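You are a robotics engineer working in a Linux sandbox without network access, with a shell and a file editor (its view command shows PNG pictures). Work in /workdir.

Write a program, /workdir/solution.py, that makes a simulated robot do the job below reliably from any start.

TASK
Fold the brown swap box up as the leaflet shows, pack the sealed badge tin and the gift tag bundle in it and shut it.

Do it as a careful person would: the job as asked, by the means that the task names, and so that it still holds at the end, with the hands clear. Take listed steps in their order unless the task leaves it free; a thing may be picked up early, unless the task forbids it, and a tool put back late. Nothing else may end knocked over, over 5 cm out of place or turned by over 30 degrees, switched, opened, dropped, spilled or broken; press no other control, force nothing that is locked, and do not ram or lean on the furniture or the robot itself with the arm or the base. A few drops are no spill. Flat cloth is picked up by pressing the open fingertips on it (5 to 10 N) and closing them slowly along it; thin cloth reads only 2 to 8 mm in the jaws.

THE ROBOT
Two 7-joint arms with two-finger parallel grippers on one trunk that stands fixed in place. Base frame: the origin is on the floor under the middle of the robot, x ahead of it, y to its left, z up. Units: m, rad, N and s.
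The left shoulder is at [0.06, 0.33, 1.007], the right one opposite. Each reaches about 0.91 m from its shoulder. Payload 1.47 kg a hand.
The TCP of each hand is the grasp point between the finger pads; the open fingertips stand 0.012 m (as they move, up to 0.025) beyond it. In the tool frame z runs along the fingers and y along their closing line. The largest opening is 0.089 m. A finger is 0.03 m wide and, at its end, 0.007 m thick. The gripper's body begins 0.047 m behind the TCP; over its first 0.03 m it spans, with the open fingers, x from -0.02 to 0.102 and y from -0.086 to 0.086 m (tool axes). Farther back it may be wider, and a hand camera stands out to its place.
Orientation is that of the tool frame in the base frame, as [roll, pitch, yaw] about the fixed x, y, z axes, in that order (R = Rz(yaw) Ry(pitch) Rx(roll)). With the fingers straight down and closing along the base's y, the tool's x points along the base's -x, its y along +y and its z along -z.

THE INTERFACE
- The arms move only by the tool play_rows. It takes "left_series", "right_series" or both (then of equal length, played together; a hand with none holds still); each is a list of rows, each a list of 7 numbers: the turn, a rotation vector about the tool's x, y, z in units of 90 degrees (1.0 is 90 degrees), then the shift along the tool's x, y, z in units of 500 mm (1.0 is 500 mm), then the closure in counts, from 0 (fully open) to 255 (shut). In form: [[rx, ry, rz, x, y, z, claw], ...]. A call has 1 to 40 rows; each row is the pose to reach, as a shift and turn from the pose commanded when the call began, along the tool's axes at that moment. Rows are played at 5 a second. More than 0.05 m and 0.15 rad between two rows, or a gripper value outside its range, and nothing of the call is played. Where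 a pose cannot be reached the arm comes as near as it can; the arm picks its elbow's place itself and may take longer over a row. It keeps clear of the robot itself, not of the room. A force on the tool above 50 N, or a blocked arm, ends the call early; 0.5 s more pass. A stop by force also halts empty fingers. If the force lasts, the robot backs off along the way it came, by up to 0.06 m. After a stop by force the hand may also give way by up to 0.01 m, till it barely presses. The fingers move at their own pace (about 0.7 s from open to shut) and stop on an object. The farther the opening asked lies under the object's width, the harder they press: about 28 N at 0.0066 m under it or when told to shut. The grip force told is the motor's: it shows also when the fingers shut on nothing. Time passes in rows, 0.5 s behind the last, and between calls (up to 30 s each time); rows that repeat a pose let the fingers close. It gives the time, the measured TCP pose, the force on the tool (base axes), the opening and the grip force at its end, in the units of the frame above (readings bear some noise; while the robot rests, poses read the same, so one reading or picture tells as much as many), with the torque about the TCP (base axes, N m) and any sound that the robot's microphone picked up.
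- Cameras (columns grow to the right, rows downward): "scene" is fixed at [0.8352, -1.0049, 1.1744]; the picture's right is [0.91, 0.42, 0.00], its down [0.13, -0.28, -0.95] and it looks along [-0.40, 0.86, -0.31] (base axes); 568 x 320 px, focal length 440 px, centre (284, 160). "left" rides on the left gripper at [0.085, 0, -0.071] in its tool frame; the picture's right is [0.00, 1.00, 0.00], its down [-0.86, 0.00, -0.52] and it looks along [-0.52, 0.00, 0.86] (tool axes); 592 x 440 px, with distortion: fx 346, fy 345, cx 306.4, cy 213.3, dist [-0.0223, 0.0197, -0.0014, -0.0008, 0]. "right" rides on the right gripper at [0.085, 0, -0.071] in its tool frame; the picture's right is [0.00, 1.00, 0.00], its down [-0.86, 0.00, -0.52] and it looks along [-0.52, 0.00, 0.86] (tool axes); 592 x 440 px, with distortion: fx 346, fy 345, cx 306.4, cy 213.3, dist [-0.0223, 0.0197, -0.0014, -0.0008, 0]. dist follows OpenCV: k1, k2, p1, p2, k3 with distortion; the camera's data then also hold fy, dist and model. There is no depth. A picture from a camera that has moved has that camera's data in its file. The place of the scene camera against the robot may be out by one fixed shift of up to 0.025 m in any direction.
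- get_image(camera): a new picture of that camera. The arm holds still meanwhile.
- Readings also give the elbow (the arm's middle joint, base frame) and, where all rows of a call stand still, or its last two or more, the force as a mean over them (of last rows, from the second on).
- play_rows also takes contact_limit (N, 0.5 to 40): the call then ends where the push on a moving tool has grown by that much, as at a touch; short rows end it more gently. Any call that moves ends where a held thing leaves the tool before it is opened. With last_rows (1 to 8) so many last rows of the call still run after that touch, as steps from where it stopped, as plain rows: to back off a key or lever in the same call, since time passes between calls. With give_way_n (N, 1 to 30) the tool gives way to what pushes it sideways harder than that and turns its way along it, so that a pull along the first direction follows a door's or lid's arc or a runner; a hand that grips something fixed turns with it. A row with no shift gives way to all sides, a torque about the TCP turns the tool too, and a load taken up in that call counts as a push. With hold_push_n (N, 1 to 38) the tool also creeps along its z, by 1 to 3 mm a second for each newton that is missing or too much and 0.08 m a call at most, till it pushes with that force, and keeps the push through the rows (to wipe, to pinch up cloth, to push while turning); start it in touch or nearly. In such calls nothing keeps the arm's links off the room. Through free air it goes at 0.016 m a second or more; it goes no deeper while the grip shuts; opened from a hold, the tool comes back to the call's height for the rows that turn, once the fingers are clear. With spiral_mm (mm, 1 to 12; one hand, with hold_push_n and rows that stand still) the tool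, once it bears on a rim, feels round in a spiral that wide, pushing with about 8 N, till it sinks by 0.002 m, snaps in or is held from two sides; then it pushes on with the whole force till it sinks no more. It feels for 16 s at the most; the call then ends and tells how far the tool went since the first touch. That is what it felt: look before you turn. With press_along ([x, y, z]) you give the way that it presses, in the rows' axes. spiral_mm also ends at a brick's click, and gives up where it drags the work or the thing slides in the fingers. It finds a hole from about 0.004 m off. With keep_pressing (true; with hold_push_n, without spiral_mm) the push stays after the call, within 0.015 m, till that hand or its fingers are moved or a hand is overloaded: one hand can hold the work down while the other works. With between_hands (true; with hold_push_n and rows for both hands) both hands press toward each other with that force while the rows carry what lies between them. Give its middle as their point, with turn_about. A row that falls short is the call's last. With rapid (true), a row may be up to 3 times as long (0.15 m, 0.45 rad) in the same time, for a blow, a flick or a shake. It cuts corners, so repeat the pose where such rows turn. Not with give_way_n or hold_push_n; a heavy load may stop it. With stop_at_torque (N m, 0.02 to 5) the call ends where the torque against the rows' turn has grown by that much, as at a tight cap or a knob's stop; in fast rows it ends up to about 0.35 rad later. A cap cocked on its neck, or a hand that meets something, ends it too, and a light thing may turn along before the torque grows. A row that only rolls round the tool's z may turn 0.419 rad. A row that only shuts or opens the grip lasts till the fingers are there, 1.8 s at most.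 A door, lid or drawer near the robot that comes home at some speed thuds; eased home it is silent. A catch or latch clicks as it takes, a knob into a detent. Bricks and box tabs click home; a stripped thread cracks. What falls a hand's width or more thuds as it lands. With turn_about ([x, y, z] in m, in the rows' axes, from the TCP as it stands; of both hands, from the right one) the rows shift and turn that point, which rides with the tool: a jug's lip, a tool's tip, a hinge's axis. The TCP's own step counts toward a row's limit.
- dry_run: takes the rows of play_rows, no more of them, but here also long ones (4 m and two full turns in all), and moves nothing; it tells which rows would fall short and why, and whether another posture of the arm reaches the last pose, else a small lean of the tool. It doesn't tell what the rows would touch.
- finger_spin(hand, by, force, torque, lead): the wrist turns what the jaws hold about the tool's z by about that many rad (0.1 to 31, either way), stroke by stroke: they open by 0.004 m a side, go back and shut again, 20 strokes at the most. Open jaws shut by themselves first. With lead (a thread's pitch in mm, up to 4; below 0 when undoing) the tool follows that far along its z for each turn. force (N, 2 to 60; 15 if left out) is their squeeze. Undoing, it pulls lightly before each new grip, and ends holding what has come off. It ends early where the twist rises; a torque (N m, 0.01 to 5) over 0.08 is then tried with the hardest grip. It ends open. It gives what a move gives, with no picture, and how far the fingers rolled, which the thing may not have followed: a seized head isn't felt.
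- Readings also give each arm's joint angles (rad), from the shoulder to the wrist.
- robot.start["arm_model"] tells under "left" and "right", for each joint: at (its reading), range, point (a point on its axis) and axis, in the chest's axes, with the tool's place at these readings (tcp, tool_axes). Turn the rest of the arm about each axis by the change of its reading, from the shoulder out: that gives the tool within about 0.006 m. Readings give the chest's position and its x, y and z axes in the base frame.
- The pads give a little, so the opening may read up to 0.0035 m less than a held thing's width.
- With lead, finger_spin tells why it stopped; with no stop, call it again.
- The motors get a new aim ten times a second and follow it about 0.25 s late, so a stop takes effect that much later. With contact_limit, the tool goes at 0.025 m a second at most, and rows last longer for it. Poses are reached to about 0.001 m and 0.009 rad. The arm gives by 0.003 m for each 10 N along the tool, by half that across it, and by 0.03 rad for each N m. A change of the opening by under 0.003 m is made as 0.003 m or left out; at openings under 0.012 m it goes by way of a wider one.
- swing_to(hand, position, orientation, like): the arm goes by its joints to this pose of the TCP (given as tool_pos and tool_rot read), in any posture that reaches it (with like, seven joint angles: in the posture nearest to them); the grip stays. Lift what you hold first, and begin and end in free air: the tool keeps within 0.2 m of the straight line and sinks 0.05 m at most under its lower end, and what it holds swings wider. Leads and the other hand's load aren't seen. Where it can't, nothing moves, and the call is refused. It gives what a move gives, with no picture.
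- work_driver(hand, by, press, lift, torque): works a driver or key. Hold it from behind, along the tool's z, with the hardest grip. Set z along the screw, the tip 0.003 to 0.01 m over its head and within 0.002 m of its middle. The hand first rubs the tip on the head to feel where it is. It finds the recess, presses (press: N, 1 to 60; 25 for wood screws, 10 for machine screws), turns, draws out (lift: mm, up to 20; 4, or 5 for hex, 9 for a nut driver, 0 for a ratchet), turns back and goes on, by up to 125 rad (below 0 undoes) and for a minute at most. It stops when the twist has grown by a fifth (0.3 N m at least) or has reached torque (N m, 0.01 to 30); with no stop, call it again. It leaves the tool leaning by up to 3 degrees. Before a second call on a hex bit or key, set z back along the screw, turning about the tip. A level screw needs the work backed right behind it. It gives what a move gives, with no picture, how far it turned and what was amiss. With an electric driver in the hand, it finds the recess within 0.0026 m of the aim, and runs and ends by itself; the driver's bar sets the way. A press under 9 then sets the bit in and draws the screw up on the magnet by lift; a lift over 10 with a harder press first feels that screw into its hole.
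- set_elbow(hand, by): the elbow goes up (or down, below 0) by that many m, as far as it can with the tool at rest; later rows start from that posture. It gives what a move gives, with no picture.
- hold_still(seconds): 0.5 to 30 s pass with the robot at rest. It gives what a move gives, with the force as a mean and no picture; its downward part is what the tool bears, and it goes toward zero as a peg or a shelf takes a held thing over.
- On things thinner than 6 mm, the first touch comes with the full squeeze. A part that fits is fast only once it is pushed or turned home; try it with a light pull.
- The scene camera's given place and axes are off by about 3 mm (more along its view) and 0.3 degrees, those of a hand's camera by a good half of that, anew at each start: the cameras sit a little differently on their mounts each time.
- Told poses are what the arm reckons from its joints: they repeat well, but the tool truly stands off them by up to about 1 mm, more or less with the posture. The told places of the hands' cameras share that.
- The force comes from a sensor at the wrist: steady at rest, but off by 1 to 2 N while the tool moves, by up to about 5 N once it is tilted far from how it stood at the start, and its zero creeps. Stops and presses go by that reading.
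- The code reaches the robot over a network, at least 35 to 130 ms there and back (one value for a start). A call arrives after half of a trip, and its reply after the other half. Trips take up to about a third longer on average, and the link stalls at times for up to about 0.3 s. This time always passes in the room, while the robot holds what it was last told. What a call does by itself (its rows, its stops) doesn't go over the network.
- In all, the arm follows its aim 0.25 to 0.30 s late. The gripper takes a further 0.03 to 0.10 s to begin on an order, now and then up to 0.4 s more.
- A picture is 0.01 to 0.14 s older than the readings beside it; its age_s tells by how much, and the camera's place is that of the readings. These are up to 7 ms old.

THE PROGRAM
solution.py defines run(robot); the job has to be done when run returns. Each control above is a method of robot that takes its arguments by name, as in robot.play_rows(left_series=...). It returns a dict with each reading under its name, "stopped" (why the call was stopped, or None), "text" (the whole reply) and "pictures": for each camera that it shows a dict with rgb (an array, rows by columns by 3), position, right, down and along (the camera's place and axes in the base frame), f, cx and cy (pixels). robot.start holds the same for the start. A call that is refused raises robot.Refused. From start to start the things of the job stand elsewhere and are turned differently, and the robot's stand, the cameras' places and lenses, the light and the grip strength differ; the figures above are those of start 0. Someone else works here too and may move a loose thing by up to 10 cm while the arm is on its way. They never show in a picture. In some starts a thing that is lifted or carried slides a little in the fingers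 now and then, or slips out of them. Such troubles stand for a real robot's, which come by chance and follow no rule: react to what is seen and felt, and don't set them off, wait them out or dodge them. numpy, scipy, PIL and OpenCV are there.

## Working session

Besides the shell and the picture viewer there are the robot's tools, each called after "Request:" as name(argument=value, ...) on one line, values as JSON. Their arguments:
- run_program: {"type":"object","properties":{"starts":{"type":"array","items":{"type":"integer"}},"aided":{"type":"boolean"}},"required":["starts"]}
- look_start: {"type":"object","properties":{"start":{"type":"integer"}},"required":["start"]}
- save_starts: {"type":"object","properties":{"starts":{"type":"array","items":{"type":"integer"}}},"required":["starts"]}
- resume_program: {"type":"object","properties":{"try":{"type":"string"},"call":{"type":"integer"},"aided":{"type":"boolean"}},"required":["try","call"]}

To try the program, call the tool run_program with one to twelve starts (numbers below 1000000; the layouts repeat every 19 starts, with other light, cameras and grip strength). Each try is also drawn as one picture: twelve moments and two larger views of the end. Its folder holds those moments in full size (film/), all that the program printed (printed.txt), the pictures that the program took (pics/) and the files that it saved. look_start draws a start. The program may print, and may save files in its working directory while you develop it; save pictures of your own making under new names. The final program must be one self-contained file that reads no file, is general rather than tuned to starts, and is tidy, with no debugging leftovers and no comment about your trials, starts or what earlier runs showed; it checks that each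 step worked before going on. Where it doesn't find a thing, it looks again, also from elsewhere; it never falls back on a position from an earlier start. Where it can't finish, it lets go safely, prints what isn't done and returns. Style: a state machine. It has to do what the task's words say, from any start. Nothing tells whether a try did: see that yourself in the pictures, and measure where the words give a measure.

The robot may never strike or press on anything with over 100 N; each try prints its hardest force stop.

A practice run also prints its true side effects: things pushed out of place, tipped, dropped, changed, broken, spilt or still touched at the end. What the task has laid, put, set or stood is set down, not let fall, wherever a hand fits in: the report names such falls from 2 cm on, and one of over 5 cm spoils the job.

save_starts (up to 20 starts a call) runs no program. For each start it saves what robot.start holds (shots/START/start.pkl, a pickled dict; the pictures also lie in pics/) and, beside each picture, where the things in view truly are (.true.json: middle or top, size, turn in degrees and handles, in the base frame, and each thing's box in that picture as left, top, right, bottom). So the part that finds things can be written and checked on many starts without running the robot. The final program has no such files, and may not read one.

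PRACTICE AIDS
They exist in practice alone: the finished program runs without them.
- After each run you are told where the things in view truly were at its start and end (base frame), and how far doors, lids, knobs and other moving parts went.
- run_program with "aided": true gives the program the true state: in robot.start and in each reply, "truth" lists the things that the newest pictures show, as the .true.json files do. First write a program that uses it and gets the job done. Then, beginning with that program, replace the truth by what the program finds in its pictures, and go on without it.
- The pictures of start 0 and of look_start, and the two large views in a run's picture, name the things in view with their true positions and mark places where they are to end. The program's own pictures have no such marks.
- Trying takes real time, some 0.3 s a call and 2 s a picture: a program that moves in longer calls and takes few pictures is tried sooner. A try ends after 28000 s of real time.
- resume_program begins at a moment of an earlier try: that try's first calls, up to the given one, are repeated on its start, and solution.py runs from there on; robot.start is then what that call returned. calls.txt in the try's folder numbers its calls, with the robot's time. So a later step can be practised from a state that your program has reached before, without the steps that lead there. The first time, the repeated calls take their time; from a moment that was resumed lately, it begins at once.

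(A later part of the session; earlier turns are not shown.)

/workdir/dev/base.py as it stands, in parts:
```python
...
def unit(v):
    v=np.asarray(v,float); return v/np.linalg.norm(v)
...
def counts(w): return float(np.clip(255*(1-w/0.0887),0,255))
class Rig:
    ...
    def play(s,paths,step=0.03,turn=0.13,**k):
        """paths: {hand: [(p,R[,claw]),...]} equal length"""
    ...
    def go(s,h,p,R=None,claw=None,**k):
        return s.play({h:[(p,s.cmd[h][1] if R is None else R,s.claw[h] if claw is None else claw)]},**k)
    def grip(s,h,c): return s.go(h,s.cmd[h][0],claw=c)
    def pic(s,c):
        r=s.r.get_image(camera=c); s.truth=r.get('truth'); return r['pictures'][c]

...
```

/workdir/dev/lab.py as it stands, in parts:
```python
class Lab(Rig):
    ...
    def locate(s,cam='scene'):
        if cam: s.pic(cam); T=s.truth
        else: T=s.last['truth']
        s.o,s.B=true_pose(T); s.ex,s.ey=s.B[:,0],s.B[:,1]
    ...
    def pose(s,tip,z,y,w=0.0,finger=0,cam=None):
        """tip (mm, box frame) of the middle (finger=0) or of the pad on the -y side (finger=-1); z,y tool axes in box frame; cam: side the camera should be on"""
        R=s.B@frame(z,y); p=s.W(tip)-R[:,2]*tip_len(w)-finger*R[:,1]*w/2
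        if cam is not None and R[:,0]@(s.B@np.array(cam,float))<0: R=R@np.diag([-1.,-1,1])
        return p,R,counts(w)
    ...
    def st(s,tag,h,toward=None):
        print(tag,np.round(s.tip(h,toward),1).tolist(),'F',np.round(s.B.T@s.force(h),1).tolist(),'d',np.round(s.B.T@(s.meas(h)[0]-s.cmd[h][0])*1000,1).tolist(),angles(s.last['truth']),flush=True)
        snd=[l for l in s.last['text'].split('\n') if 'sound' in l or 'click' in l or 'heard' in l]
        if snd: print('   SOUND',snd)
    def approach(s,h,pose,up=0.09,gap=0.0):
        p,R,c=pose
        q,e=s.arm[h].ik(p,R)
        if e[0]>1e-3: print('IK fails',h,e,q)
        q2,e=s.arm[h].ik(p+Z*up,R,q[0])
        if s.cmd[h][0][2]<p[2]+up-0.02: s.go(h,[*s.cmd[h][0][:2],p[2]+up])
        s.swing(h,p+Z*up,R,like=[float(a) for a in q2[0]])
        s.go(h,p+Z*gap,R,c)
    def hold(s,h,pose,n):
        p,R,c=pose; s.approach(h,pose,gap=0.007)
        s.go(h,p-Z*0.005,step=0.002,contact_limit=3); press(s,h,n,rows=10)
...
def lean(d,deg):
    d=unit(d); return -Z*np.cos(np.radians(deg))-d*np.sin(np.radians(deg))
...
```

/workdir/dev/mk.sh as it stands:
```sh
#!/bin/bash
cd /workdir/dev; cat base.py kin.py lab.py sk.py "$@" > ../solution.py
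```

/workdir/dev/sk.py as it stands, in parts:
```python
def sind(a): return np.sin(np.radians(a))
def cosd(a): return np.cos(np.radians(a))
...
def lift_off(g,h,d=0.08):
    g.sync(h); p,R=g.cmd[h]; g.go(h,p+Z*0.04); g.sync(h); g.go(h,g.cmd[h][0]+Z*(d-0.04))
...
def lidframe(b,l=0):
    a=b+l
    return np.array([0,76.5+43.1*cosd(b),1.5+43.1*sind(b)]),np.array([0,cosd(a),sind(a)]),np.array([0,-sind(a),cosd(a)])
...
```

```bash
cd /workdir/dev; cut -c1-220 ../runs/049*/printed.txt | sed 's/LS=89 RS=89 LFE=90 RFE=90 //' | head -34; python3 show.py 049 -s=-5: -n 3 -g 1.3 -z 1.3 -k 120,20,440,280
```

```text
above [-64.7, 135.7, 110.9] F [-0.6, -0.6, 0.2] d [-0.2, 0.6, 0.2] LBE=81 FW=90 WT=84 IW=96 BW=26 LID=7 LW=61 RW=54 FL=-1 |520,0,-8
down [-59.4, 199.8, 18.1] F [3.6, -0.4, 6.3] d [4.8, -0.2, 5.5] LBE=80 FW=90 WT=84 IW=96 BW=13 LID=-13 LW=61 RW=54 FL=-1 |518,2,-7 tilt 1 z 0.739
(15, 20) [-54.3, 199.9, 13.8] F [-1.6, -1.4, 6.1] d [1.2, -0.1, 2.2] LBE=80 FW=90 WT=84 IW=96 BW=13 LID=-12 LW=88 RW=54 FL=-1 |520,0,-8 tilt 1 z 0.739
(0, 19) [-48.7, 200.5, 13.4] F [-3.3, -0.2, 4.5] d [-0.8, 0.5, 1.9] LBE=80 FW=90 WT=84 IW=96 BW=13 LID=-11 LW=106 RW=54 FL=-1 |521,0,-9 tilt 1 z 0.738
(-10, 16) [-44.6, 200.6, 12.7] F [-6.0, 0.5, 7.2] d [-1.5, 0.6, 2.6] LBE=80 FW=90 WT=84 IW=96 BW=13 LID=-11 LW=108 RW=54 FL=-1 |524,-2,-10 tilt 1 z 0.738
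(-17, 11) [-41.5, 200.5, 13.2] F [-9.6, 1.5, 16.2] d [-1.7, 0.6, 5.7] LBE=80 FW=90 WT=84 IW=96 BW=14 LID=-11 LW=104 RW=54 FL=-1 |527,-3,-12 tilt 1 z 0.738
(-21, 7) [-38.0, 200.8, 15.0] F [-9.8, 2.0, 21.2] d [-0.3, 0.7, 9.6] LBE=80 FW=90 WT=84 IW=96 BW=14 LID=-10 LW=97 RW=54 FL=-1 |528,-3,-13
(-22, 4) [-37.4, 201.0, 16.6] F [-12.8, 2.5, 28.4] d [-0.0, 1.0, 12.7] LBE=80 FW=90 WT=84 IW=96 BW=14 LID=-10 LW=91 RW=54 FL=-1 |528,-3,-13
(-22, 1) [-36.7, 200.9, 18.4] F [-15.1, 1.6, 35.1] d [0.7, 0.8, 16.1] LBE=80 FW=90 WT=84 IW=96 BW=14 LID=-8 LW=85 RW=54 FL=-1 |528,-3,-13
off [-51.9, 132.1, 113.2] F [-0.9, -0.1, 0.5] d [0.2, 1.0, 0.1] LBE=80 RBE=81 FW=90 WT=84 IW=96 BW=24 LW=61 FL=-1 |521,0,-8
above [64.3, 134.7, 110.3] F [-0.5, -0.4, 0.0] d [-0.2, -0.4, -0.4] LBE=80 RBE=81 FW=90 WT=84 IW=96 BW=24 RW=54 FL=-1 |521,0,-8
down [66.3, 199.9, 15.0] F [1.3, -0.9, 3.0] d [1.8, -0.0, 2.7] RBE=81 FW=90 WT=84 IW=96 BW=12 LID=-10 LW=61 RW=54 FL=-1 |521,0,-8 tilt 2 z 0.739
(15, 20) [58.1, 200.5, 14.7] F [3.5, 0.7, 4.7] d [2.6, 0.4, 2.5] RBE=81 FW=90 WT=84 IW=96 BW=13 LID=-10 LW=61 RW=71 FL=-1 |519,0,-7 tilt 2 z 0.739
(0, 19) [51.7, 200.1, 14.5] F [4.0, 0.6, 5.0] d [3.6, 0.0, 3.2] RBE=81 FW=90 WT=84 IW=96 BW=13 LID=-10 LW=61 RW=97 FL=-1 |518,0,-7 tilt 2 z 0.739
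(-10, 16) [47.6, 200.4, 13.9] F [4.4, 0.5, 5.8] d [4.4, 0.3, 4.0] RBE=81 FW=90 WT=84 IW=96 BW=13 LID=-10 LW=61 RW=110 FL=-1 |517,0,-6 tilt 2 z 0.739
(-17, 11) [46.0, 201.2, 14.0] F [6.1, 2.0, 8.2] d [6.0, 1.2, 6.5] RBE=81 FW=90 WT=84 IW=96 BW=12 LID=-9 LW=61 RW=106 FL=-1 |516,0,-6 tilt 2 z 0.739
  !! stopped in row 1 (left hand): the held thing left the tool; 
(-21, 7) [46.6, 201.5, 14.2] F [1.6, 0.2, 1.5] d [0.0, 0.0, 0.0] RBE=81 FW=90 WT=84 IW=97 BW=10 LID=-8 LW=61 RW=100 FL=-1 |513,1,-5 tilt 3 z 0.74
(-22, 4) [41.8, 201.4, 10.1] F [5.5, 1.8, 7.8] d [4.6, 1.3, 6.2] RBE=81 FW=90 WT=84 IW=97 BW=9 LID=-7 LW=61 RW=94 FL=-1 |512,0,-4 tilt 3 z 0.741
(-22, 1) [41.1, 201.5, 8.6] F [4.3, 2.3, 9.2] d [3.9, 1.4, 6.4] RBE=81 FW=90 WT=84 IW=97 BW=8 LID=-6 LW=61 RW=88 FL=-1 |512,0,-4 tilt 4 z 0.742
off [51.9, 131.0, 112.4] F [-0.6, -0.1, 0.2] d [-0.3, -0.0, -0.7] LBE=80 RBE=81 FW=90 WT=84 IW=97 BW=17 LID=-3 LW=61 RW=59 |516,0,-6 tilt 3 z 0.74
on [-0.6, 232.6, 128.6] F [0.7, -0.1, -0.2] d [-0.7, 0.1, 0.1] LBE=80 RBE=81 FW=90 WT=84 IW=97 LID=-3 LW=61 RW=59 FL=-1 |516,0,-6 tilt 3 z 0.74
grip [-0.3, 232.1, 128.6] F [0.2, 0.1, 0.0] d [-0.3, -0.4, -0.0] LBE=80 RBE=81 FW=90 WT=84 IW=97 LID=-3 LW=61 RW=59 FL=-1 |516,0,-6 tilt 3 z 0.74
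0.0
twist [-0.7, 253.4, 34.1] F [-0.6, -0.3, 0.4] d [-0.7, -0.2, 0.1] RBE=81 FW=90 WT=84 IW=97 BW=11 LID=-3 LW=61 RW=59 FL=-1 |516,0,-6 tilt 3 z 0.74
off [-0.7, 211.5, 183.7] F [-0.5, -0.3, 0.3] d [-0.6, -0.8, 0.5] LBE=80 RBE=81 FW=90 WT=84 IW=97 BW=13 LID=-3 RW=59 FL=-1 |516,0,-6 tilt 3 z 0.74
above [0.5, 164.8, 156.8] F [-0.8, -0.2, 0.5] d [0.6, -0.3, -0.1] LBE=80 RBE=81 FW=90 WT=84 IW=97 BW=13 LID=-3 LW=61 RW=59 |516,0,-6 tilt 3 z 0.74
down [2.9, 249.2, 18.3] F [0.0, -4.4, 6.1] d [2.9, -5.6, 5.5] RBE=81 FW=90 WT=84 IW=97 BW=10 LID=-10 LW=61 RW=59 FL=-1 |516,1,-7 tilt 3 z 0.741
(15, 20) [0.7, 245.6, 13.6] F [0.3, 0.9, 2.5] d [0.6, -0.3, 1.5] RBE=81 FW=90 WT=84 IW=97 BW=10 LID=-8 LW=61 RW=59 FL=-2 |516,0,-6 tilt 3 z 0.74
(0, 19) [0.1, 237.9, 12.9] F [-0.3, 0.8, 3.0] d [0.1, -0.7, 1.4] RBE=81 FW=90 WT=84 IW=97 BW=11 LID=-9 LW=61 RW=59 FL=-2 |516,0,-6 tilt 3 z 0.74
(-10, 16) [0.2, 234.4, 11.8] F [0.1, 2.3, 4.2] d [0.2, 0.9, 1.9] RBE=81 FW=90 WT=84 IW=97 BW=12 LID=-12 LW=61 RW=59 FL=-2 |516,0,-6 tilt 3 z 0.741
(-17, 11) [1.2, 233.3, 11.8] F [-1.2, 5.0, 9.1] d [1.1, 2.9, 4.3] RBE=81 FW=90 WT=84 IW=97 BW=12 LID=-14 LW=61 RW=59 FL=-2 |516,0,-7 tilt 4 z 0.742
(-21, 7) [2.0, 233.0, 12.4] F [-1.6, 7.1, 12.5] d [1.9, 4.7, 7.2] RBE=81 FW=90 WT=84 IW=97 BW=14 LID=-19 LW=61 RW=59 FL=-2 |516,-1,-7 tilt 4 z 0.743
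(-22, 4) [2.9, 232.0, 12.2] F [-1.5, 6.4, 14.7] d [2.8, 4.1, 8.4] RBE=81 FW=91 WT=84 IW=97 BW=16 LID=-24 LW=61 RW=59 FL=-1 |516,0,-7 tilt 5 z 0.744
['313_scene.png', '325_scene.png', '333_scene.png', '337_scene.png', '349_scene.png']
```

View /workdir/pics/s.png

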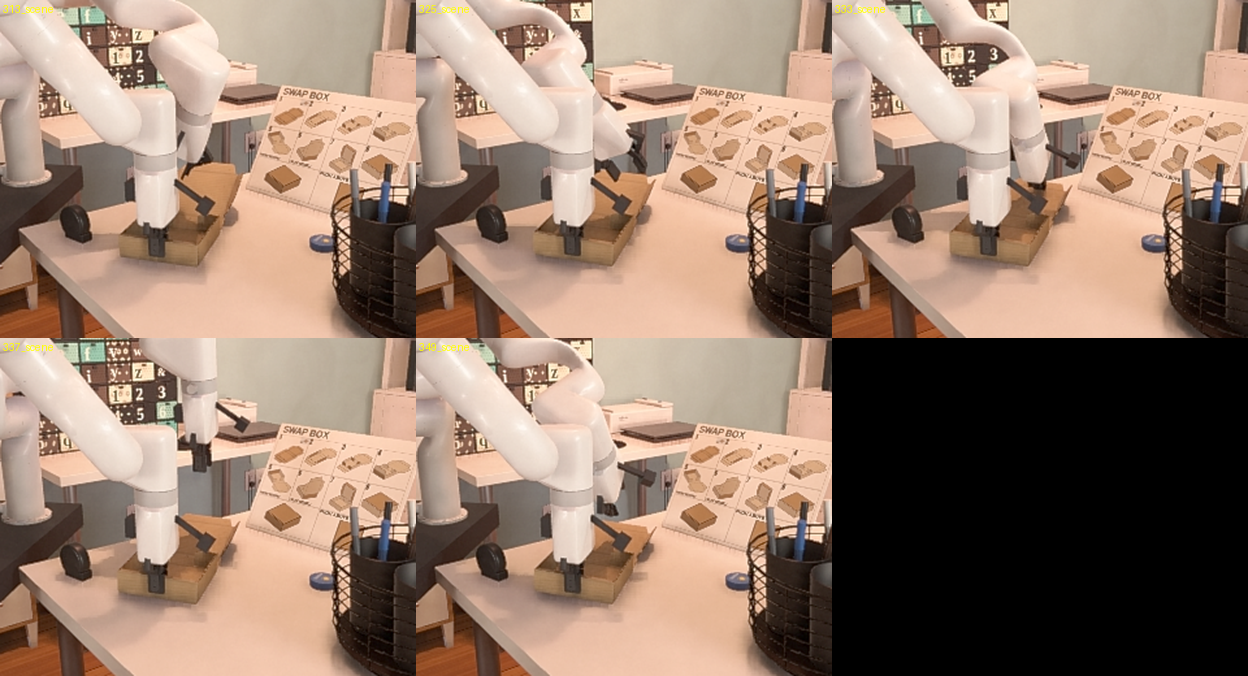

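```bash
cd /workdir/dev
cat > e37.py <<'EOF'
def sq_pose(g,b,l,which,sr,th,r,u=100,gap=0,back=0,cam=None,lean_=20,w=None):
    o,U,N=lidframe(b,l)
    if which: n=which*X; H=o+n*72+U*u; a0=-U*cosd(lean_)-n*sind(lean_)
    else: n=U; H=o+U*143; a0=-U
    D=n*cosd(th)+N*sind(th); O=n*sind(th)-N*cosd(th)
    Pr=H+n*sr-1.5*N; Pf=H+r*D+(1.5+gap)*O
    c=Pf-Pr; ww=np.linalg.norm(c); c/=ww; a=unit(a0-c*(c@a0)); e=np.cross(c,a); e*=np.sign(e@n) if which else 0
    return g.pose((Pr+Pf)/2+16*e-a*back,a,c,w=(ww/1000 if w is None else w),cam=cam(e,N))
def wing_sq(g,k,sx,cam):
    P=lambda b,l,sr,th,r=28,**kw: sq_pose(g,b,l,sx,sr,th,r,cam=cam,**kw)
    g.approach(k,P(30,4,-12,55,28,gap=14,back=75),up=0.02)
    g.go(k,*P(30,4,-12,55,28,gap=14)); g.st('in',k)
    g.go(k,*P(48,10,-12,55,28,gap=14)); g.st('caught',k)
    for sr,th in ((-14,58),(-20,75),(-27,95),(-28,115),(-28,135),(-28,155),(-28,170)):
        g.go(k,*P(48,10,sr,th),step=0.005); g.st(f'sq {th}',k)
    p,R,c=P(48,10,-28,179,w=0.006); g.go(k,p,R,255); g.grip(k,255); g.st('shut',k); print(g.last[k+'_width'])
    g.play({k:[P(48,10,-28,t,gap=2) for t in (165,140,115,90)]+[P(48,10,-28,80,gap=8),P(32,4,-28,80,gap=10),P(32,4,-28,80,gap=10,back=80)]}); g.st('off',k)
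def run(robot):
    g=Lab(robot); g.locate('scene'); f,k='right','left'; g.claw[f]=255
    wing_sq(g,k,-1,lambda e,N:-e); g.pic('scene')
    wing_sq(g,k,1,lambda e,N:e); g.pic('scene')
EOF
./mk.sh e37.py
```

```text
(no output)
```

Request:
resume_program(try="047_start10", call=249, aided=true)

```text
start 10: the program ran to its end; ended at 434 s after 31 calls; force stops 0; side effects: swap box front is still touched; swap box inner is still touched; picture: runs/050_start10/film.png
truly, at the start (base frame, m): brown swap box middle [0.553, 0.015, 0.736], turned -22.0 degrees; sealed badge tin middle [0.817, 0.031, 0.743], turned -119.0 degrees; brown swap box inside top [0.554, 0.016, 0.738], turned -22.0 degrees; gift tag bundle middle [0.451, 0.208, 0.743], turned -78.0 degrees; brown swap box left lid wing middle [0.544, 0.228, 0.736], turned to 0.0 degrees (shut 90.0, open 0.0); brown swap box left back ear middle [0.499, 0.142, 0.736], turned to 0.0 degrees (shut 90.0, open 0.0); brown swap box inner wall middle [0.498, -0.122, 0.736], turned to 0.0 degrees (shut 90.0, open 0.0); brown swap box wall top middle [0.507, -0.099, 0.736], turned to 0.0 degrees (shut 90.0, open 0.0); brown swap box front wall middle [0.517, -0.076, 0.736], turned to -0.0 degrees (shut 90.0, open 0.0); brown swap box lid middle [0.625, 0.192, 0.736], turned to 0.0 degrees (shut 90.0, open 0.0); brown swap box lid flap middle [0.658, 0.274, 0.736], turned to 0.0 degrees (shut 90.0, open 0.0); brown swap box left front ear middle [0.425, -0.042, 0.736], turned to -0.0 degrees (shut 90.0, open 0.0); brown swap box back wall middle [0.59, 0.106, 0.736], turned to -0.0 degrees (shut 90.0, open 0.0); brown swap box right front ear middle [0.607, -0.115, 0.736], turned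 to -0.0 degrees (shut 90.0, open 0.0); brown swap box left side middle [0.462, 0.051, 0.736], turned to 0.0 degrees (shut 90.0, open 0.0); tape measure case middle [0.319, 0.007, 0.771], turned -30.0 degrees
truly, at the end (base frame, m): brown swap box middle [0.517, 0.001, 0.737], turned -7.0 degrees; sealed badge tin middle [0.817, 0.031, 0.743], turned -119.0 degrees; brown swap box inside top [0.517, 0.003, 0.738], turned -7.0 degrees; gift tag bundle middle [0.451, 0.208, 0.743], turned -78.0 degrees; brown swap box wall top middle [0.509, -0.072, 0.78], turned to 84.4 degrees (shut 90.0, open 0.0); brown swap box inner wall middle [0.509, -0.069, 0.759], turned to 96.2 degrees (shut 90.0, open 0.0); brown swap box front wall middle [0.508, -0.075, 0.758], turned to 89.5 degrees (shut 90.0, open 0.0); brown swap box right front ear middle [0.558, -0.078, 0.759], turned to 89.5 degrees (shut 90.0, open 0.0); brown swap box left front ear middle [0.459, -0.066, 0.759], turned to 89.5 degrees (shut 90.0, open 0.0); brown swap box right side middle [0.594, -0.008, 0.758], turned to 88.8 degrees (shut 90.0, open 0.0); brown swap box left side middle [0.441, 0.01, 0.758], turned to 88.8 degrees (shut 90.0, open 0.0); brown swap box lid flap middle [0.543, 0.217, 0.882], turned to 0.2 degrees (shut 90.0, open 0.0); brown swap box right lid wing middle [0.605, 0.14, 0.829], turned to 93.9 degrees (shut 90.0, open 0.0); brown swap box right back ear middle [0.579, 0.07, 0.758], turned to 84.0 degrees (shut 90.0, open 0.0); brown swap box left back ear middle [0.474, 0.082, 0.758], turned to 84.0 degrees (shut 90.0, open 0.0); brown swap box lid middle [0.536, 0.158, 0.817], turned to 9.4 degrees (shut 90.0, open 0.0)
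truly, parts that move: brown swap box left lid wing turns from 90 (shut) to 0 (open) degrees: 0 at the start, 0 to 160.9 on the way, 91.9 at the end; brown swap box left back ear turns from 90 (shut) to 0 (open) degrees: 0 at the start, 0 to 85.6 on the way, 84 at the end; brown swap box inner wall turns from 90 (shut) to 0 (open) degrees: 0 at the start, 0 to 96.2 on the way, 96.2 at the end; brown swap box wall top turns from 90 (shut) to 0 (open) degrees: 0 at the start, 0 to 84.5 on the way, 84.4 at the end; brown swap box front wall turns from 90 (shut) to 0 (open) degrees: -0 at the start, -0 to 89.7 on the way, 89.5 at the end; brown swap box lid turns from 90 (shut) to 0 (open) degrees: 0 at the start, 0 to 11.9 on the way, 9.4 at the end; brown swap box lid flap turns from 90 (shut) to 0 (open) degrees: 0 at the start, -1.3 to 0.2 on the way, 0.2 at the end; brown swap box left front ear turns from 90 (shut) to 0 (open) degrees: -0 at the start, -0 to 89.6 on the way, 89.5 at the end
86 FW=90 WT=84 IW=96 LID=12 LW=96 FL=-1 |523,-1,-10
sq 135 [-63.8, 153.4, 116.4] F [-4.2, 1.2, 1.3] d [-1.1, 1.0, 0.4] LS=89 RS=89 LFE=90 RFE=90 LBE=85 RBE=85 FW=90 WT=84 IW=96 LID=12 LW=109 FL=-1 |524,-1,-10
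sq 155 [-61.6, 153.7, 115.5] F [-2.2, 0.3, -0.4] d [-1.2, 0.5, 0.2] LS=89 RS=89 LFE=90 RFE=90 LBE=85 RBE=85 FW=90 WT=84 IW=96 LID=12 LW=150 FL=-1 |524,-2,-10
sq 170 [-60.3, 155.0, 114.8] F [-2.7, 0.7, 0.3] d [-1.0, 0.6, 0.5] LS=89 RS=89 LFE=90 RFE=90 LBE=85 RBE=85 FW=90 WT=84 IW=96 LID=12 LW=159 FL=-1 |524,-1,-10
shut [-59.6, 156.4, 114.4] F [-4.0, 1.6, 1.1] d [-0.7, 1.2, 0.6] LS=89 RS=89 LFE=90 RFE=90 LBE=85 RBE=85 FW=90 WT=84 IW=96 LID=11 LW=161 FL=-1 |524,-1,-10
0.0088
off [-82.4, 263.6, 116.4] F [0.2, 0.0, -0.2] d [-0.4, 0.4, 0.4] LS=89 RS=89 LFE=90 RFE=90 LBE=84 RBE=84 FW=90 WT=84 IW=96 LID=9 LW=92 |520,0,-8
in [85.9, 200.1, 70.4] F [0.4, 0.5, -0.4] d [-0.1, 0.4, -0.4] LS=89 RS=89 LFE=90 RFE=90 LBE=84 RBE=84 FW=90 WT=84 IW=96 LID=9 RW=54 |520,0,-8
caught [86.1, 164.2, 112.2] F [0.2, 0.3, -0.3] d [-0.0, -0.2, 0.1] LS=89 RS=89 LFE=90 RFE=90 LBE=85 RBE=85 FW=90 WT=84 IW=96 LID=10 RW=54 |520,0,-8
sq 58 [84.3, 157.4, 115.0] F [0.6, 0.4, -0.2] d [1.4, -0.2, 0.4] LS=89 RS=89 LFE=90 RFE=90 LBE=85 RBE=85 FW=90 WT=84 IW=96 LID=10 RW=54 |520,0,-8
sq 75 [78.4, 155.3, 116.5] F [1.6, 0.4, 0.0] d [1.2, 0.4, 0.8] LS=89 RS=89 LFE=90 RFE=90 LBE=86 RBE=86 FW=90 WT=84 IW=96 LID=10 RW=65 |519,0,-7
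sq 95 [71.1, 153.4, 117.2] F [2.4, 0.8, 1.0] d [1.6, -0.0, 0.8] LS=89 RS=89 LFE=90 RFE=90 LBE=86 RBE=86 FW=90 WT=84 IW=96 LID=10 RW=79 |518,0,-7
sq 115 [67.0, 152.6, 116.9] F [3.2, 1.1, 1.1] d [1.2, 0.3, 0.3] LS=89 RS=89 LFE=90 RFE=90 LBE=86 RBE=86 FW=90 WT=84 IW=96 LID=11 RW=94 |517,1,-6
sq 135 [64.5, 152.7, 117.4] F [4.4, 0.9, 0.9] d [1.9, 0.4, 1.3] LS=89 RS=89 LFE=90 RFE=90 LBE=86 RBE=86 FW=90 WT=84 IW=96 LID=11 RW=107 |516,1,-6
  !! stopped in row 2 (left hand): the held thing left the tool; 
sq 155 [62.1, 153.2, 116.2] F [1.5, 0.4, 0.5] d [0.0, 0.0, 0.0] LS=89 RS=89 LFE=90 RFE=90 LBE=85 RBE=85 FW=90 WT=84 IW=96 LID=11 RW=132 |516,1,-6
sq 170 [60.7, 155.4, 114.7] F [2.1, 0.9, 1.2] d [1.2, 1.0, 0.5] LS=89 RS=89 LFE=90 RFE=90 LBE=85 RBE=85 FW=90 WT=84 IW=96 LID=11 RW=155 |515,1,-6
shut [60.5, 156.4, 114.0] F [2.8, 1.8, 1.2] d [1.4, 1.0, 0.2] LS=89 RS=89 LFE=90 RFE=90 LBE=85 RBE=85 FW=90 WT=84 IW=96 LID=11 RW=172 |515,1,-6
0.0052
off [81.6, 263.8, 115.7] F [0.2, -0.2, -0.2] d [-0.5, 0.1, -0.4] LS=89 RS=89 LFE=90 RFE=90 LBE=84 RBE=84 FW=90 WT=84 IW=96 LID=9 RW=94 |517,1,-7
```

```bash
cd /workdir/dev
sed -n '1,/^def wing_sq/p' e37.py | head -n -1 >> sk.py
cat > e38.py <<'EOF'
def flap_twist2(g,k,top=100):
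    def P(b,l,th,w,back=0):
        o,U,N=lidframe(b,l); D=U*cosd(th)+N*sind(th); M=N*cosd(th)-U*sind(th)
        p,R,c=g.pose(o+U*143+D*(15+back),-D,M,w=w,cam=X)
        return p,R,(255 if w<=0.003 else c)
    g.approach(k,P(38,8,0,0.08,50),up=0.02); g.go(k,*P(38,8,0,0.08)); g.st('on',k)
    g.go(k,*P(38,8,0,0.003)); g.grip(k,255); g.st('grip',k); print(g.last[k+'_width'])
    g.play({k:[P(38-13*t,8-8*t,top*t,0.003) for t in np.linspace(0.1,1,10)]}); g.st('twist',k); g.pic('scene')
    g.play({k:[P(25+13*t,8*t,top*(1-t/2),0.003) for t in np.linspace(0.2,1,5)]}); g.go(k,*P(38,8,top/2,0.03)); g.go(k,*P(38,8,top/2,0.03,40)); g.st('off',k)
def flap_sq(g,k):
    P=lambda b,l,sr,th,r=28,**kw: sq_pose(g,b,l,0,sr,th,r,cam=lambda e,N:X,**kw)
    g.approach(k,P(40,8,-10,50,gap=14,back=50),up=0.02); g.st('back',k)
    g.go(k,*P(40,8,-10,50,gap=14)); g.st('in',k)
def run(robot):
    g=Lab(robot); g.locate('scene'); f,k='right','left'; g.claw[f]=255
    flap_twist2(g,k); g.pic('scene'); g.pic('left')
EOF
./mk.sh e38.py
```

```text
(no output)
```

Request:
resume_program(try="050_start10", call=280, aided=true)

```text
start 10: the program ran to its end; ended at 451 s after 14 calls; force stops 0; side effects: swap box front is still touched; swap box inner is still touched; picture: runs/051_start10/film.png
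truly, at the start (base frame, m): brown swap box middle [0.553, 0.015, 0.736], turned -22.0 degrees; sealed badge tin middle [0.817, 0.031, 0.743], turned -119.0 degrees; brown swap box inside top [0.554, 0.016, 0.738], turned -22.0 degrees; gift tag bundle middle [0.451, 0.208, 0.743], turned -78.0 degrees; brown swap box left lid wing middle [0.544, 0.228, 0.736], turned to 0.0 degrees (shut 90.0, open 0.0); brown swap box left back ear middle [0.499, 0.142, 0.736], turned to 0.0 degrees (shut 90.0, open 0.0); brown swap box inner wall middle [0.498, -0.122, 0.736], turned to 0.0 degrees (shut 90.0, open 0.0); brown swap box wall top middle [0.507, -0.099, 0.736], turned to 0.0 degrees (shut 90.0, open 0.0); brown swap box front wall middle [0.517, -0.076, 0.736], turned to -0.0 degrees (shut 90.0, open 0.0); brown swap box lid middle [0.625, 0.192, 0.736], turned to 0.0 degrees (shut 90.0, open 0.0); brown swap box lid flap middle [0.658, 0.274, 0.736], turned to 0.0 degrees (shut 90.0, open 0.0); brown swap box left front ear middle [0.425, -0.042, 0.736], turned to -0.0 degrees (shut 90.0, open 0.0); brown swap box back wall middle [0.59, 0.106, 0.736], turned to -0.0 degrees (shut 90.0, open 0.0); brown swap box right front ear middle [0.607, -0.115, 0.736], turned to -0.0 degrees (shut 90.0, open 0.0); brown swap box left side middle [0.462, 0.051, 0.736], turned to 0.0 degrees (shut 90.0, open 0.0); tape measure case middle [0.319, 0.007, 0.771], turned -30.0 degrees
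truly, at the end (base frame, m): brown swap box middle [0.517, 0.001, 0.737], turned -7.0 degrees; sealed badge tin middle [0.817, 0.031, 0.743], turned -119.0 degrees; brown swap box inside top [0.518, 0.003, 0.738], turned -7.0 degrees; brown swap box wall top middle [0.509, -0.072, 0.78], turned to 84.3 degrees (shut 90.0, open 0.0); brown swap box inner wall middle [0.509, -0.069, 0.759], turned to 96.3 degrees (shut 90.0, open 0.0); brown swap box front wall middle [0.508, -0.075, 0.758], turned to 89.5 degrees (shut 90.0, open 0.0); brown swap box right front ear middle [0.558, -0.078, 0.759], turned to 89.5 degrees (shut 90.0, open 0.0); brown swap box lid flap middle [0.543, 0.212, 0.879], turned to 48.5 degrees (shut 90.0, open 0.0); brown swap box right side middle [0.594, -0.008, 0.758], turned to 88.6 degrees (shut 90.0, open 0.0); brown swap box left side middle [0.441, 0.01, 0.758], turned to 88.6 degrees (shut 90.0, open 0.0); brown swap box lid middle [0.537, 0.162, 0.812], turned to 9.3 degrees (shut 90.0, open 0.0); brown swap box left lid wing middle [0.465, 0.161, 0.825], turned to 91.8 degrees (shut 90.0, open 0.0); brown swap box right lid wing middle [0.606, 0.144, 0.825], turned to 93.9 degrees (shut 90.0, open 0.0); brown swap box right back ear middle [0.579, 0.07, 0.758], turned to 83.2 degrees (shut 90.0, open 0.0); brown swap box left back ear middle [0.474, 0.083, 0.758], turned to 83.2 degrees (shut 90.0, open 0.0); brown swap box back wall middle [0.529, 0.095, 0.749], turned to 35.5 degrees (shut 90.0, open 0.0)
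truly, parts that move: brown swap box left lid wing turns from 90 (shut) to 0 (open) degrees: 0 at the start, 0 to 160.9 on the way, 91.8 at the end; brown swap box left back ear turns from 90 (shut) to 0 (open) degrees: 0 at the start, 0 to 85.6 on the way, 83.2 at the end; brown swap box inner wall turns from 90 (shut) to 0 (open) degrees: 0 at the start, 0 to 96.3 on the way, 96.3 at the end; brown swap box wall top turns from 90 (shut) to 0 (open) degrees: 0 at the start, 0 to 84.5 on the way, 84.3 at the end; brown swap box front wall turns from 90 (shut) to 0 (open) degrees: -0 at the start, -0 to 89.7 on the way, 89.5 at the end; brown swap box lid turns from 90 (shut) to 0 (open) degrees: 0 at the start, 0 to 11.9 on the way, 9.3 at the end; brown swap box lid flap turns from 90 (shut) to 0 (open) degrees: 0 at the start, -1.3 to 97.8 on the way, 48.5 at the end; brown swap box left front ear turns from 90 (shut) to 0 (open) degrees: -0 at the start, -0 to 89.6 on the way, 89.5 at the end
on [-0.1, 220.7, 141.4] F [0.3, 0.0, 0.2] d [-0.0, 0.5, -0.3] LS=89 RS=89 LFE=90 RFE=90 RBE=84 FW=90 WT=84 IW=96 LID=9 LW=92 RW=94 |517,1,-7
grip [-0.1, 220.4, 141.8] F [0.2, 0.2, -0.1] d [-0.1, 0.2, 0.1] LS=89 RS=89 LFE=90 RFE=90 RBE=84 FW=90 WT=84 IW=96 LID=9 LW=92 RW=94 |517,1,-7
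0.0029
twist [-0.1, 236.6, 92.3] F [-0.6, -1.6, 0.6] d [0.0, 0.1, -0.1] LS=89 RS=89 LFE=90 RFE=90 RBE=81 FW=90 WT=84 IW=96 LID=7 LW=92 RW=94 FL=98 |517,1,-7
off [-0.5, 203.9, 185.5] F [-0.5, 0.0, -0.1] d [-0.5, -0.1, -0.1] LS=89 RS=89 LFE=90 RFE=90 RBE=83 FW=90 WT=84 IW=96 LID=9 LW=92 RW=94 FL=48 |517,1,-7
```

```bash
cd /workdir/dev
cat > e39.py <<'EOF'
def flap_sq(g,k,b=72,l=18):
    P=lambda sr,th,r=28,**kw: sq_pose(g,b,l,0,sr,th,r,cam=lambda e,N:X,**kw)
    def C(b,l,phi,u=131,back=0,w=0.065,clear=0):
        o,U,N=lidframe(b,l); z=lean(Y,phi); y=np.cross(X,z); y*=np.sign(y@N)
        return g.pose(o+U*u-N*(1.5+clear)-z*back,z,y,w=w,finger=-1,cam=X)
    g.approach(k,C(36,9,50,back=60,clear=16,w=0.075),up=0.02); g.go(k,*C(36,9,50,clear=16,w=0.075)); g.st('in',k)
    g.play({k:[C(36,9,50),C(45,15,50),C(58,17,52),C(b,l,54)]}); g.st('up',k)
    for sr,th in ((-12,50),(-19,70),(-26,95),(-28,115),(-28,135),(-28,155),(-28,170)):
        g.go(k,*P(sr,th),step=0.005); g.st(f'sq {th}',k)
    p,R,c=P(-28,179,w=0.006); g.go(k,p,R,255); g.grip(k,255); g.st('shut',k); print(g.last[k+'_width'])
    g.play({k:[P(-28,t,gap=2) for t in (165,140,115,90)]+[P(-28,80,gap=12),C(55,12,45,u=118),C(40,9,50,u=118,clear=8),C(40,9,50,u=118,clear=8,back=70)]}); g.st('off',k)
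def run(robot):
    g=Lab(robot); g.locate('scene'); f,k='right','left'; g.claw[f]=255
    flap_sq(g,k); g.pic('scene'); g.pic('left')
EOF
./mk.sh e39.py
```

```text
(no output)
```

Request:
resume_program(try="051_start10", call=294, aided=true)

```text
start 10: the program ran to its end; ended at 472 s after 17 calls; force stops 0; side effects: swap box front is still touched; swap box inner is still touched; picture: runs/052_start10/film.png
truly, at the start (base frame, m): brown swap box middle [0.553, 0.015, 0.736], turned -22.0 degrees; sealed badge tin middle [0.817, 0.031, 0.743], turned -119.0 degrees; brown swap box inside top [0.554, 0.016, 0.738], turned -22.0 degrees; gift tag bundle middle [0.451, 0.208, 0.743], turned -78.0 degrees; brown swap box left lid wing middle [0.544, 0.228, 0.736], turned to 0.0 degrees (shut 90.0, open 0.0); brown swap box left back ear middle [0.499, 0.142, 0.736], turned to 0.0 degrees (shut 90.0, open 0.0); brown swap box inner wall middle [0.498, -0.122, 0.736], turned to 0.0 degrees (shut 90.0, open 0.0); brown swap box wall top middle [0.507, -0.099, 0.736], turned to 0.0 degrees (shut 90.0, open 0.0); brown swap box front wall middle [0.517, -0.076, 0.736], turned to -0.0 degrees (shut 90.0, open 0.0); brown swap box lid middle [0.625, 0.192, 0.736], turned to 0.0 degrees (shut 90.0, open 0.0); brown swap box lid flap middle [0.658, 0.274, 0.736], turned to 0.0 degrees (shut 90.0, open 0.0); brown swap box left front ear middle [0.425, -0.042, 0.736], turned to -0.0 degrees (shut 90.0, open 0.0); brown swap box back wall middle [0.59, 0.106, 0.736], turned to -0.0 degrees (shut 90.0, open 0.0); brown swap box right front ear middle [0.607, -0.115, 0.736], turned to -0.0 degrees (shut 90.0, open 0.0); brown swap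 box left side middle [0.462, 0.051, 0.736], turned to 0.0 degrees (shut 90.0, open 0.0); tape measure case middle [0.319, 0.007, 0.771], turned -30.0 degrees
truly, at the end (base frame, m): brown swap box middle [0.517, 0.001, 0.737], turned -7.0 degrees; sealed badge tin middle [0.817, 0.031, 0.743], turned -119.0 degrees; brown swap box inside top [0.518, 0.003, 0.738], turned -7.0 degrees; gift tag bundle middle [0.451, 0.208, 0.743], turned -78.0 degrees; brown swap box wall top middle [0.509, -0.072, 0.78], turned to 84.1 degrees (shut 90.0, open 0.0); brown swap box inner wall middle [0.509, -0.069, 0.759], turned to 96.5 degrees (shut 90.0, open 0.0); brown swap box front wall middle [0.508, -0.075, 0.758], turned to 89.5 degrees (shut 90.0, open 0.0); brown swap box right front ear middle [0.558, -0.078, 0.759], turned to 89.5 degrees (shut 90.0, open 0.0); brown swap box left front ear middle [0.459, -0.066, 0.759], turned to 89.5 degrees (shut 90.0, open 0.0); brown swap box lid flap middle [0.54, 0.193, 0.878], turned to 96.1 degrees (shut 90.0, open 0.0); brown swap box right side middle [0.594, -0.008, 0.758], turned to 88.7 degrees (shut 90.0, open 0.0); brown swap box left side middle [0.441, 0.01, 0.758], turned to 88.7 degrees (shut 90.0, open 0.0); brown swap box lid middle [0.536, 0.159, 0.816], turned to 9.5 degrees (shut 90.0, open 0.0); brown swap box right lid wing middle [0.605, 0.14, 0.829], turned to 93.9 degrees (shut 90.0, open 0.0); brown swap box right back ear middle [0.579, 0.07, 0.758], turned to 83.8 degrees (shut 90.0, open 0.0); brown swap box left back ear middle [0.474, 0.083, 0.758], turned to 83.8 degrees (shut 90.0, open 0.0)
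truly, parts that move: brown swap box left lid wing turns from 90 (shut) to 0 (open) degrees: 0 at the start, 0 to 91.8 on the way, 91.8 at the end; brown swap box left back ear turns from 90 (shut) to 0 (open) degrees: 0 at the start, 0 to 88.1 on the way, 83.8 at the end; brown swap box inner wall turns from 90 (shut) to 0 (open) degrees: 0 at the start, 0 to 96.5 on the way, 96.5 at the end; brown swap box wall top turns from 90 (shut) to 0 (open) degrees: 0 at the start, 0 to 84.4 on the way, 84.1 at the end; brown swap box front wall turns from 90 (shut) to 0 (open) degrees: -0 at the start, -0 to 89.6 on the way, 89.5 at the end; brown swap box lid turns from 90 (shut) to 0 (open) degrees: 0 at the start, 0 to 25.1 on the way, 9.5 at the end; brown swap box lid flap turns from 90 (shut) to 0 (open) degrees: 0 at the start, -0.1 to 172 on the way, 96.1 at the end; brown swap box left front ear turns from 90 (shut) to 0 (open) degrees: -0 at the start, -0 to 89.5 on the way, 89.5 at the end
in [-0.3, 192.0, 135.9] F [0.4, 0.3, -0.3] d [-0.2, -0.3, 0.1] LS=89 RS=89 RFE=90 LBE=83 RBE=83 FW=90 WT=84 IW=96 BW=36 LID=9 LW=92 RW=94 FL=48 |517,1,-7
up [-0.3, 72.4, 200.4] F [0.5, 0.6, -0.5] d [-0.3, 0.2, 0.7] LS=89 RS=89 RFE=90 LBE=88 RBE=88 FW=90 WT=84 IW=96 BW=74 LID=16 LW=92 RW=94 FL=48 |517,1,-7
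sq 50 [-0.0, 80.2, 189.7] F [-0.1, 0.5, 0.1] d [0.1, -0.2, 0.7] LS=89 RS=89 RFE=90 LBE=88 RBE=88 FW=90 WT=84 IW=96 BW=73 LID=16 LW=92 RW=94 FL=50 |517,1,-7
sq 70 [-0.4, 78.2, 182.0] F [0.1, 0.4, 1.1] d [-0.4, 0.5, 0.4] LS=89 RS=89 RFE=90 LBE=88 RBE=88 FW=90 WT=84 IW=96 BW=72 LID=18 LW=92 RW=94 FL=67 |517,1,-7
sq 95 [-0.1, 76.7, 173.6] F [-0.1, 0.4, 2.5] d [-0.0, 0.1, 1.5] LS=89 RS=89 RFE=90 LBE=88 RBE=88 FW=90 WT=84 IW=96 BW=70 LID=20 LW=92 RW=94 FL=88 |517,1,-7
sq 115 [-0.3, 77.1, 167.6] F [0.1, -0.1, 3.1] d [-0.3, -0.5, 1.3] LS=89 RS=89 RFE=90 LBE=88 RBE=88 FW=90 WT=84 IW=96 BW=68 LID=25 LW=92 RW=94 FL=106 |517,1,-7
sq 135 [-0.0, 80.8, 164.0] F [0.1, 0.1, 3.0] d [-0.0, 0.7, 1.9] LS=89 RS=89 RFE=90 LBE=87 RBE=87 FW=90 WT=84 IW=96 BW=66 LID=25 LW=92 RW=94 FL=128 |517,1,-7
sq 155 [0.3, 84.2, 160.7] F [-0.5, 0.4, 3.3] d [0.2, 0.2, 1.5] LS=89 RS=89 RFE=90 LBE=88 RBE=88 FW=90 WT=84 IW=96 BW=68 LID=24 LW=92 RW=94 FL=152 |517,1,-7
sq 170 [0.1, 87.8, 158.9] F [-1.4, 0.9, 3.6] d [0.1, 0.4, 1.0] LS=89 RS=89 RFE=90 LBE=88 RBE=88 FW=90 WT=84 IW=96 BW=69 LID=22 LW=92 RW=94 FL=170 |517,1,-7
shut [-0.2, 89.8, 158.6] F [-1.1, 0.8, 4.1] d [-0.2, 0.3, 1.1] LS=89 RS=89 RFE=90 LBE=88 RBE=88 FW=90 WT=84 IW=96 BW=68 LID=23 LW=92 RW=94 FL=172 |517,1,-7
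0.0065
off [-0.5, 227.6, 182.2] F [0.3, 0.0, -0.4] d [-0.4, 0.6, 0.3] LS=89 RS=89 RFE=90 LBE=84 RBE=84 FW=90 WT=84 IW=96 BW=38 LID=10 LW=92 RW=94 FL=96 |517,1,-7
```

```bash
cd /workdir/dev
cat > e40.py <<'EOF'
def lid_tip(g,b,l,u,phi,gap=0,x=0):
    o,U,N=lidframe(b,l)
    z=lean(Y,phi); side=np.cross(X,z); side*=-np.sign(side[1])
    k=np.clip((side@N)/0.25,-1,1) if (b+l)<90+phi else np.clip((side@N)/0.1,-1,1)
    return g.pose(o+U*u-N*(1.5+gap)+X*x-side*16*k,z,X,cam=Y)
def lid_tip2(g,b,l,u,phi,gap=0,x=0):
    o,U,N=lidframe(b,l)
    z=lean(Y,phi); side=np.cross(X,z); side*=-np.sign(side[1])
    k=np.clip((side@N)/0.25,-1,1)
    return g.pose(o+U*u-N*(1.5+gap)+X*x-side*6*k,z,side,cam=X)
def run(robot):
    g=Lab(robot); g.locate('scene'); f,k='right','left'; g.claw[f]=255
    g.grip(f,counts(0.035)); lift_off(g,f,0.07); g.locate(None)
    z=lean(-Y,45); y=np.cross(X,z); y*=np.sign(y[1])
    g.hold(f,g.pose(np.array([0,-73,46.5])+6*y,z,y,cam=X),8); g.st('F hold',f)
    T=lambda *a,**kw: lid_tip2(g,*a,**kw)
    g.approach(k,T(38,10,125,55,gap=25),up=0.06); g.st('behind',k)
    g.play({k:[T(38,10,125,55),T(55,14,120,55),T(74,16,110,55)]}); g.st('up',k)
    for b,l,u,phi in ((85,20,95,55),(88,30,80,52),(88,40,75,48),(88,50,75,45),(88,58,75,42),(88,65,75,40)):
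        g.go(k,*T(b,l,u,phi),step=0.01); g.st(f'{b} {l}',k)
    g.pic('scene'); g.pic('right')
    lift_off(g,f,0.04); g.go(f,g.cmd[f][0]-g.ey*0.08); g.st('F off',k); g.pic('right')
    for b,l,u,phi in ((88,70,75,35),(88,74,75,33),(88,78,75,30),(88,82,75,28),(89,86,75,25),(90,90,75,25),(90,93,75,25)):
        g.go(k,*T(b,l,u,phi),step=0.005); g.st(f'{b} {l}',k)
    g.pic('scene'); g.pic('right')
    g.go(k,*T(90,90,75,25,gap=15),step=0.005); g.st('up',k)
    g.go(k,*T(90,90,75,25,gap=80)); g.st('up',k); g.pic('right')
EOF
./mk.sh e40.py
```

```text
(no output)
```

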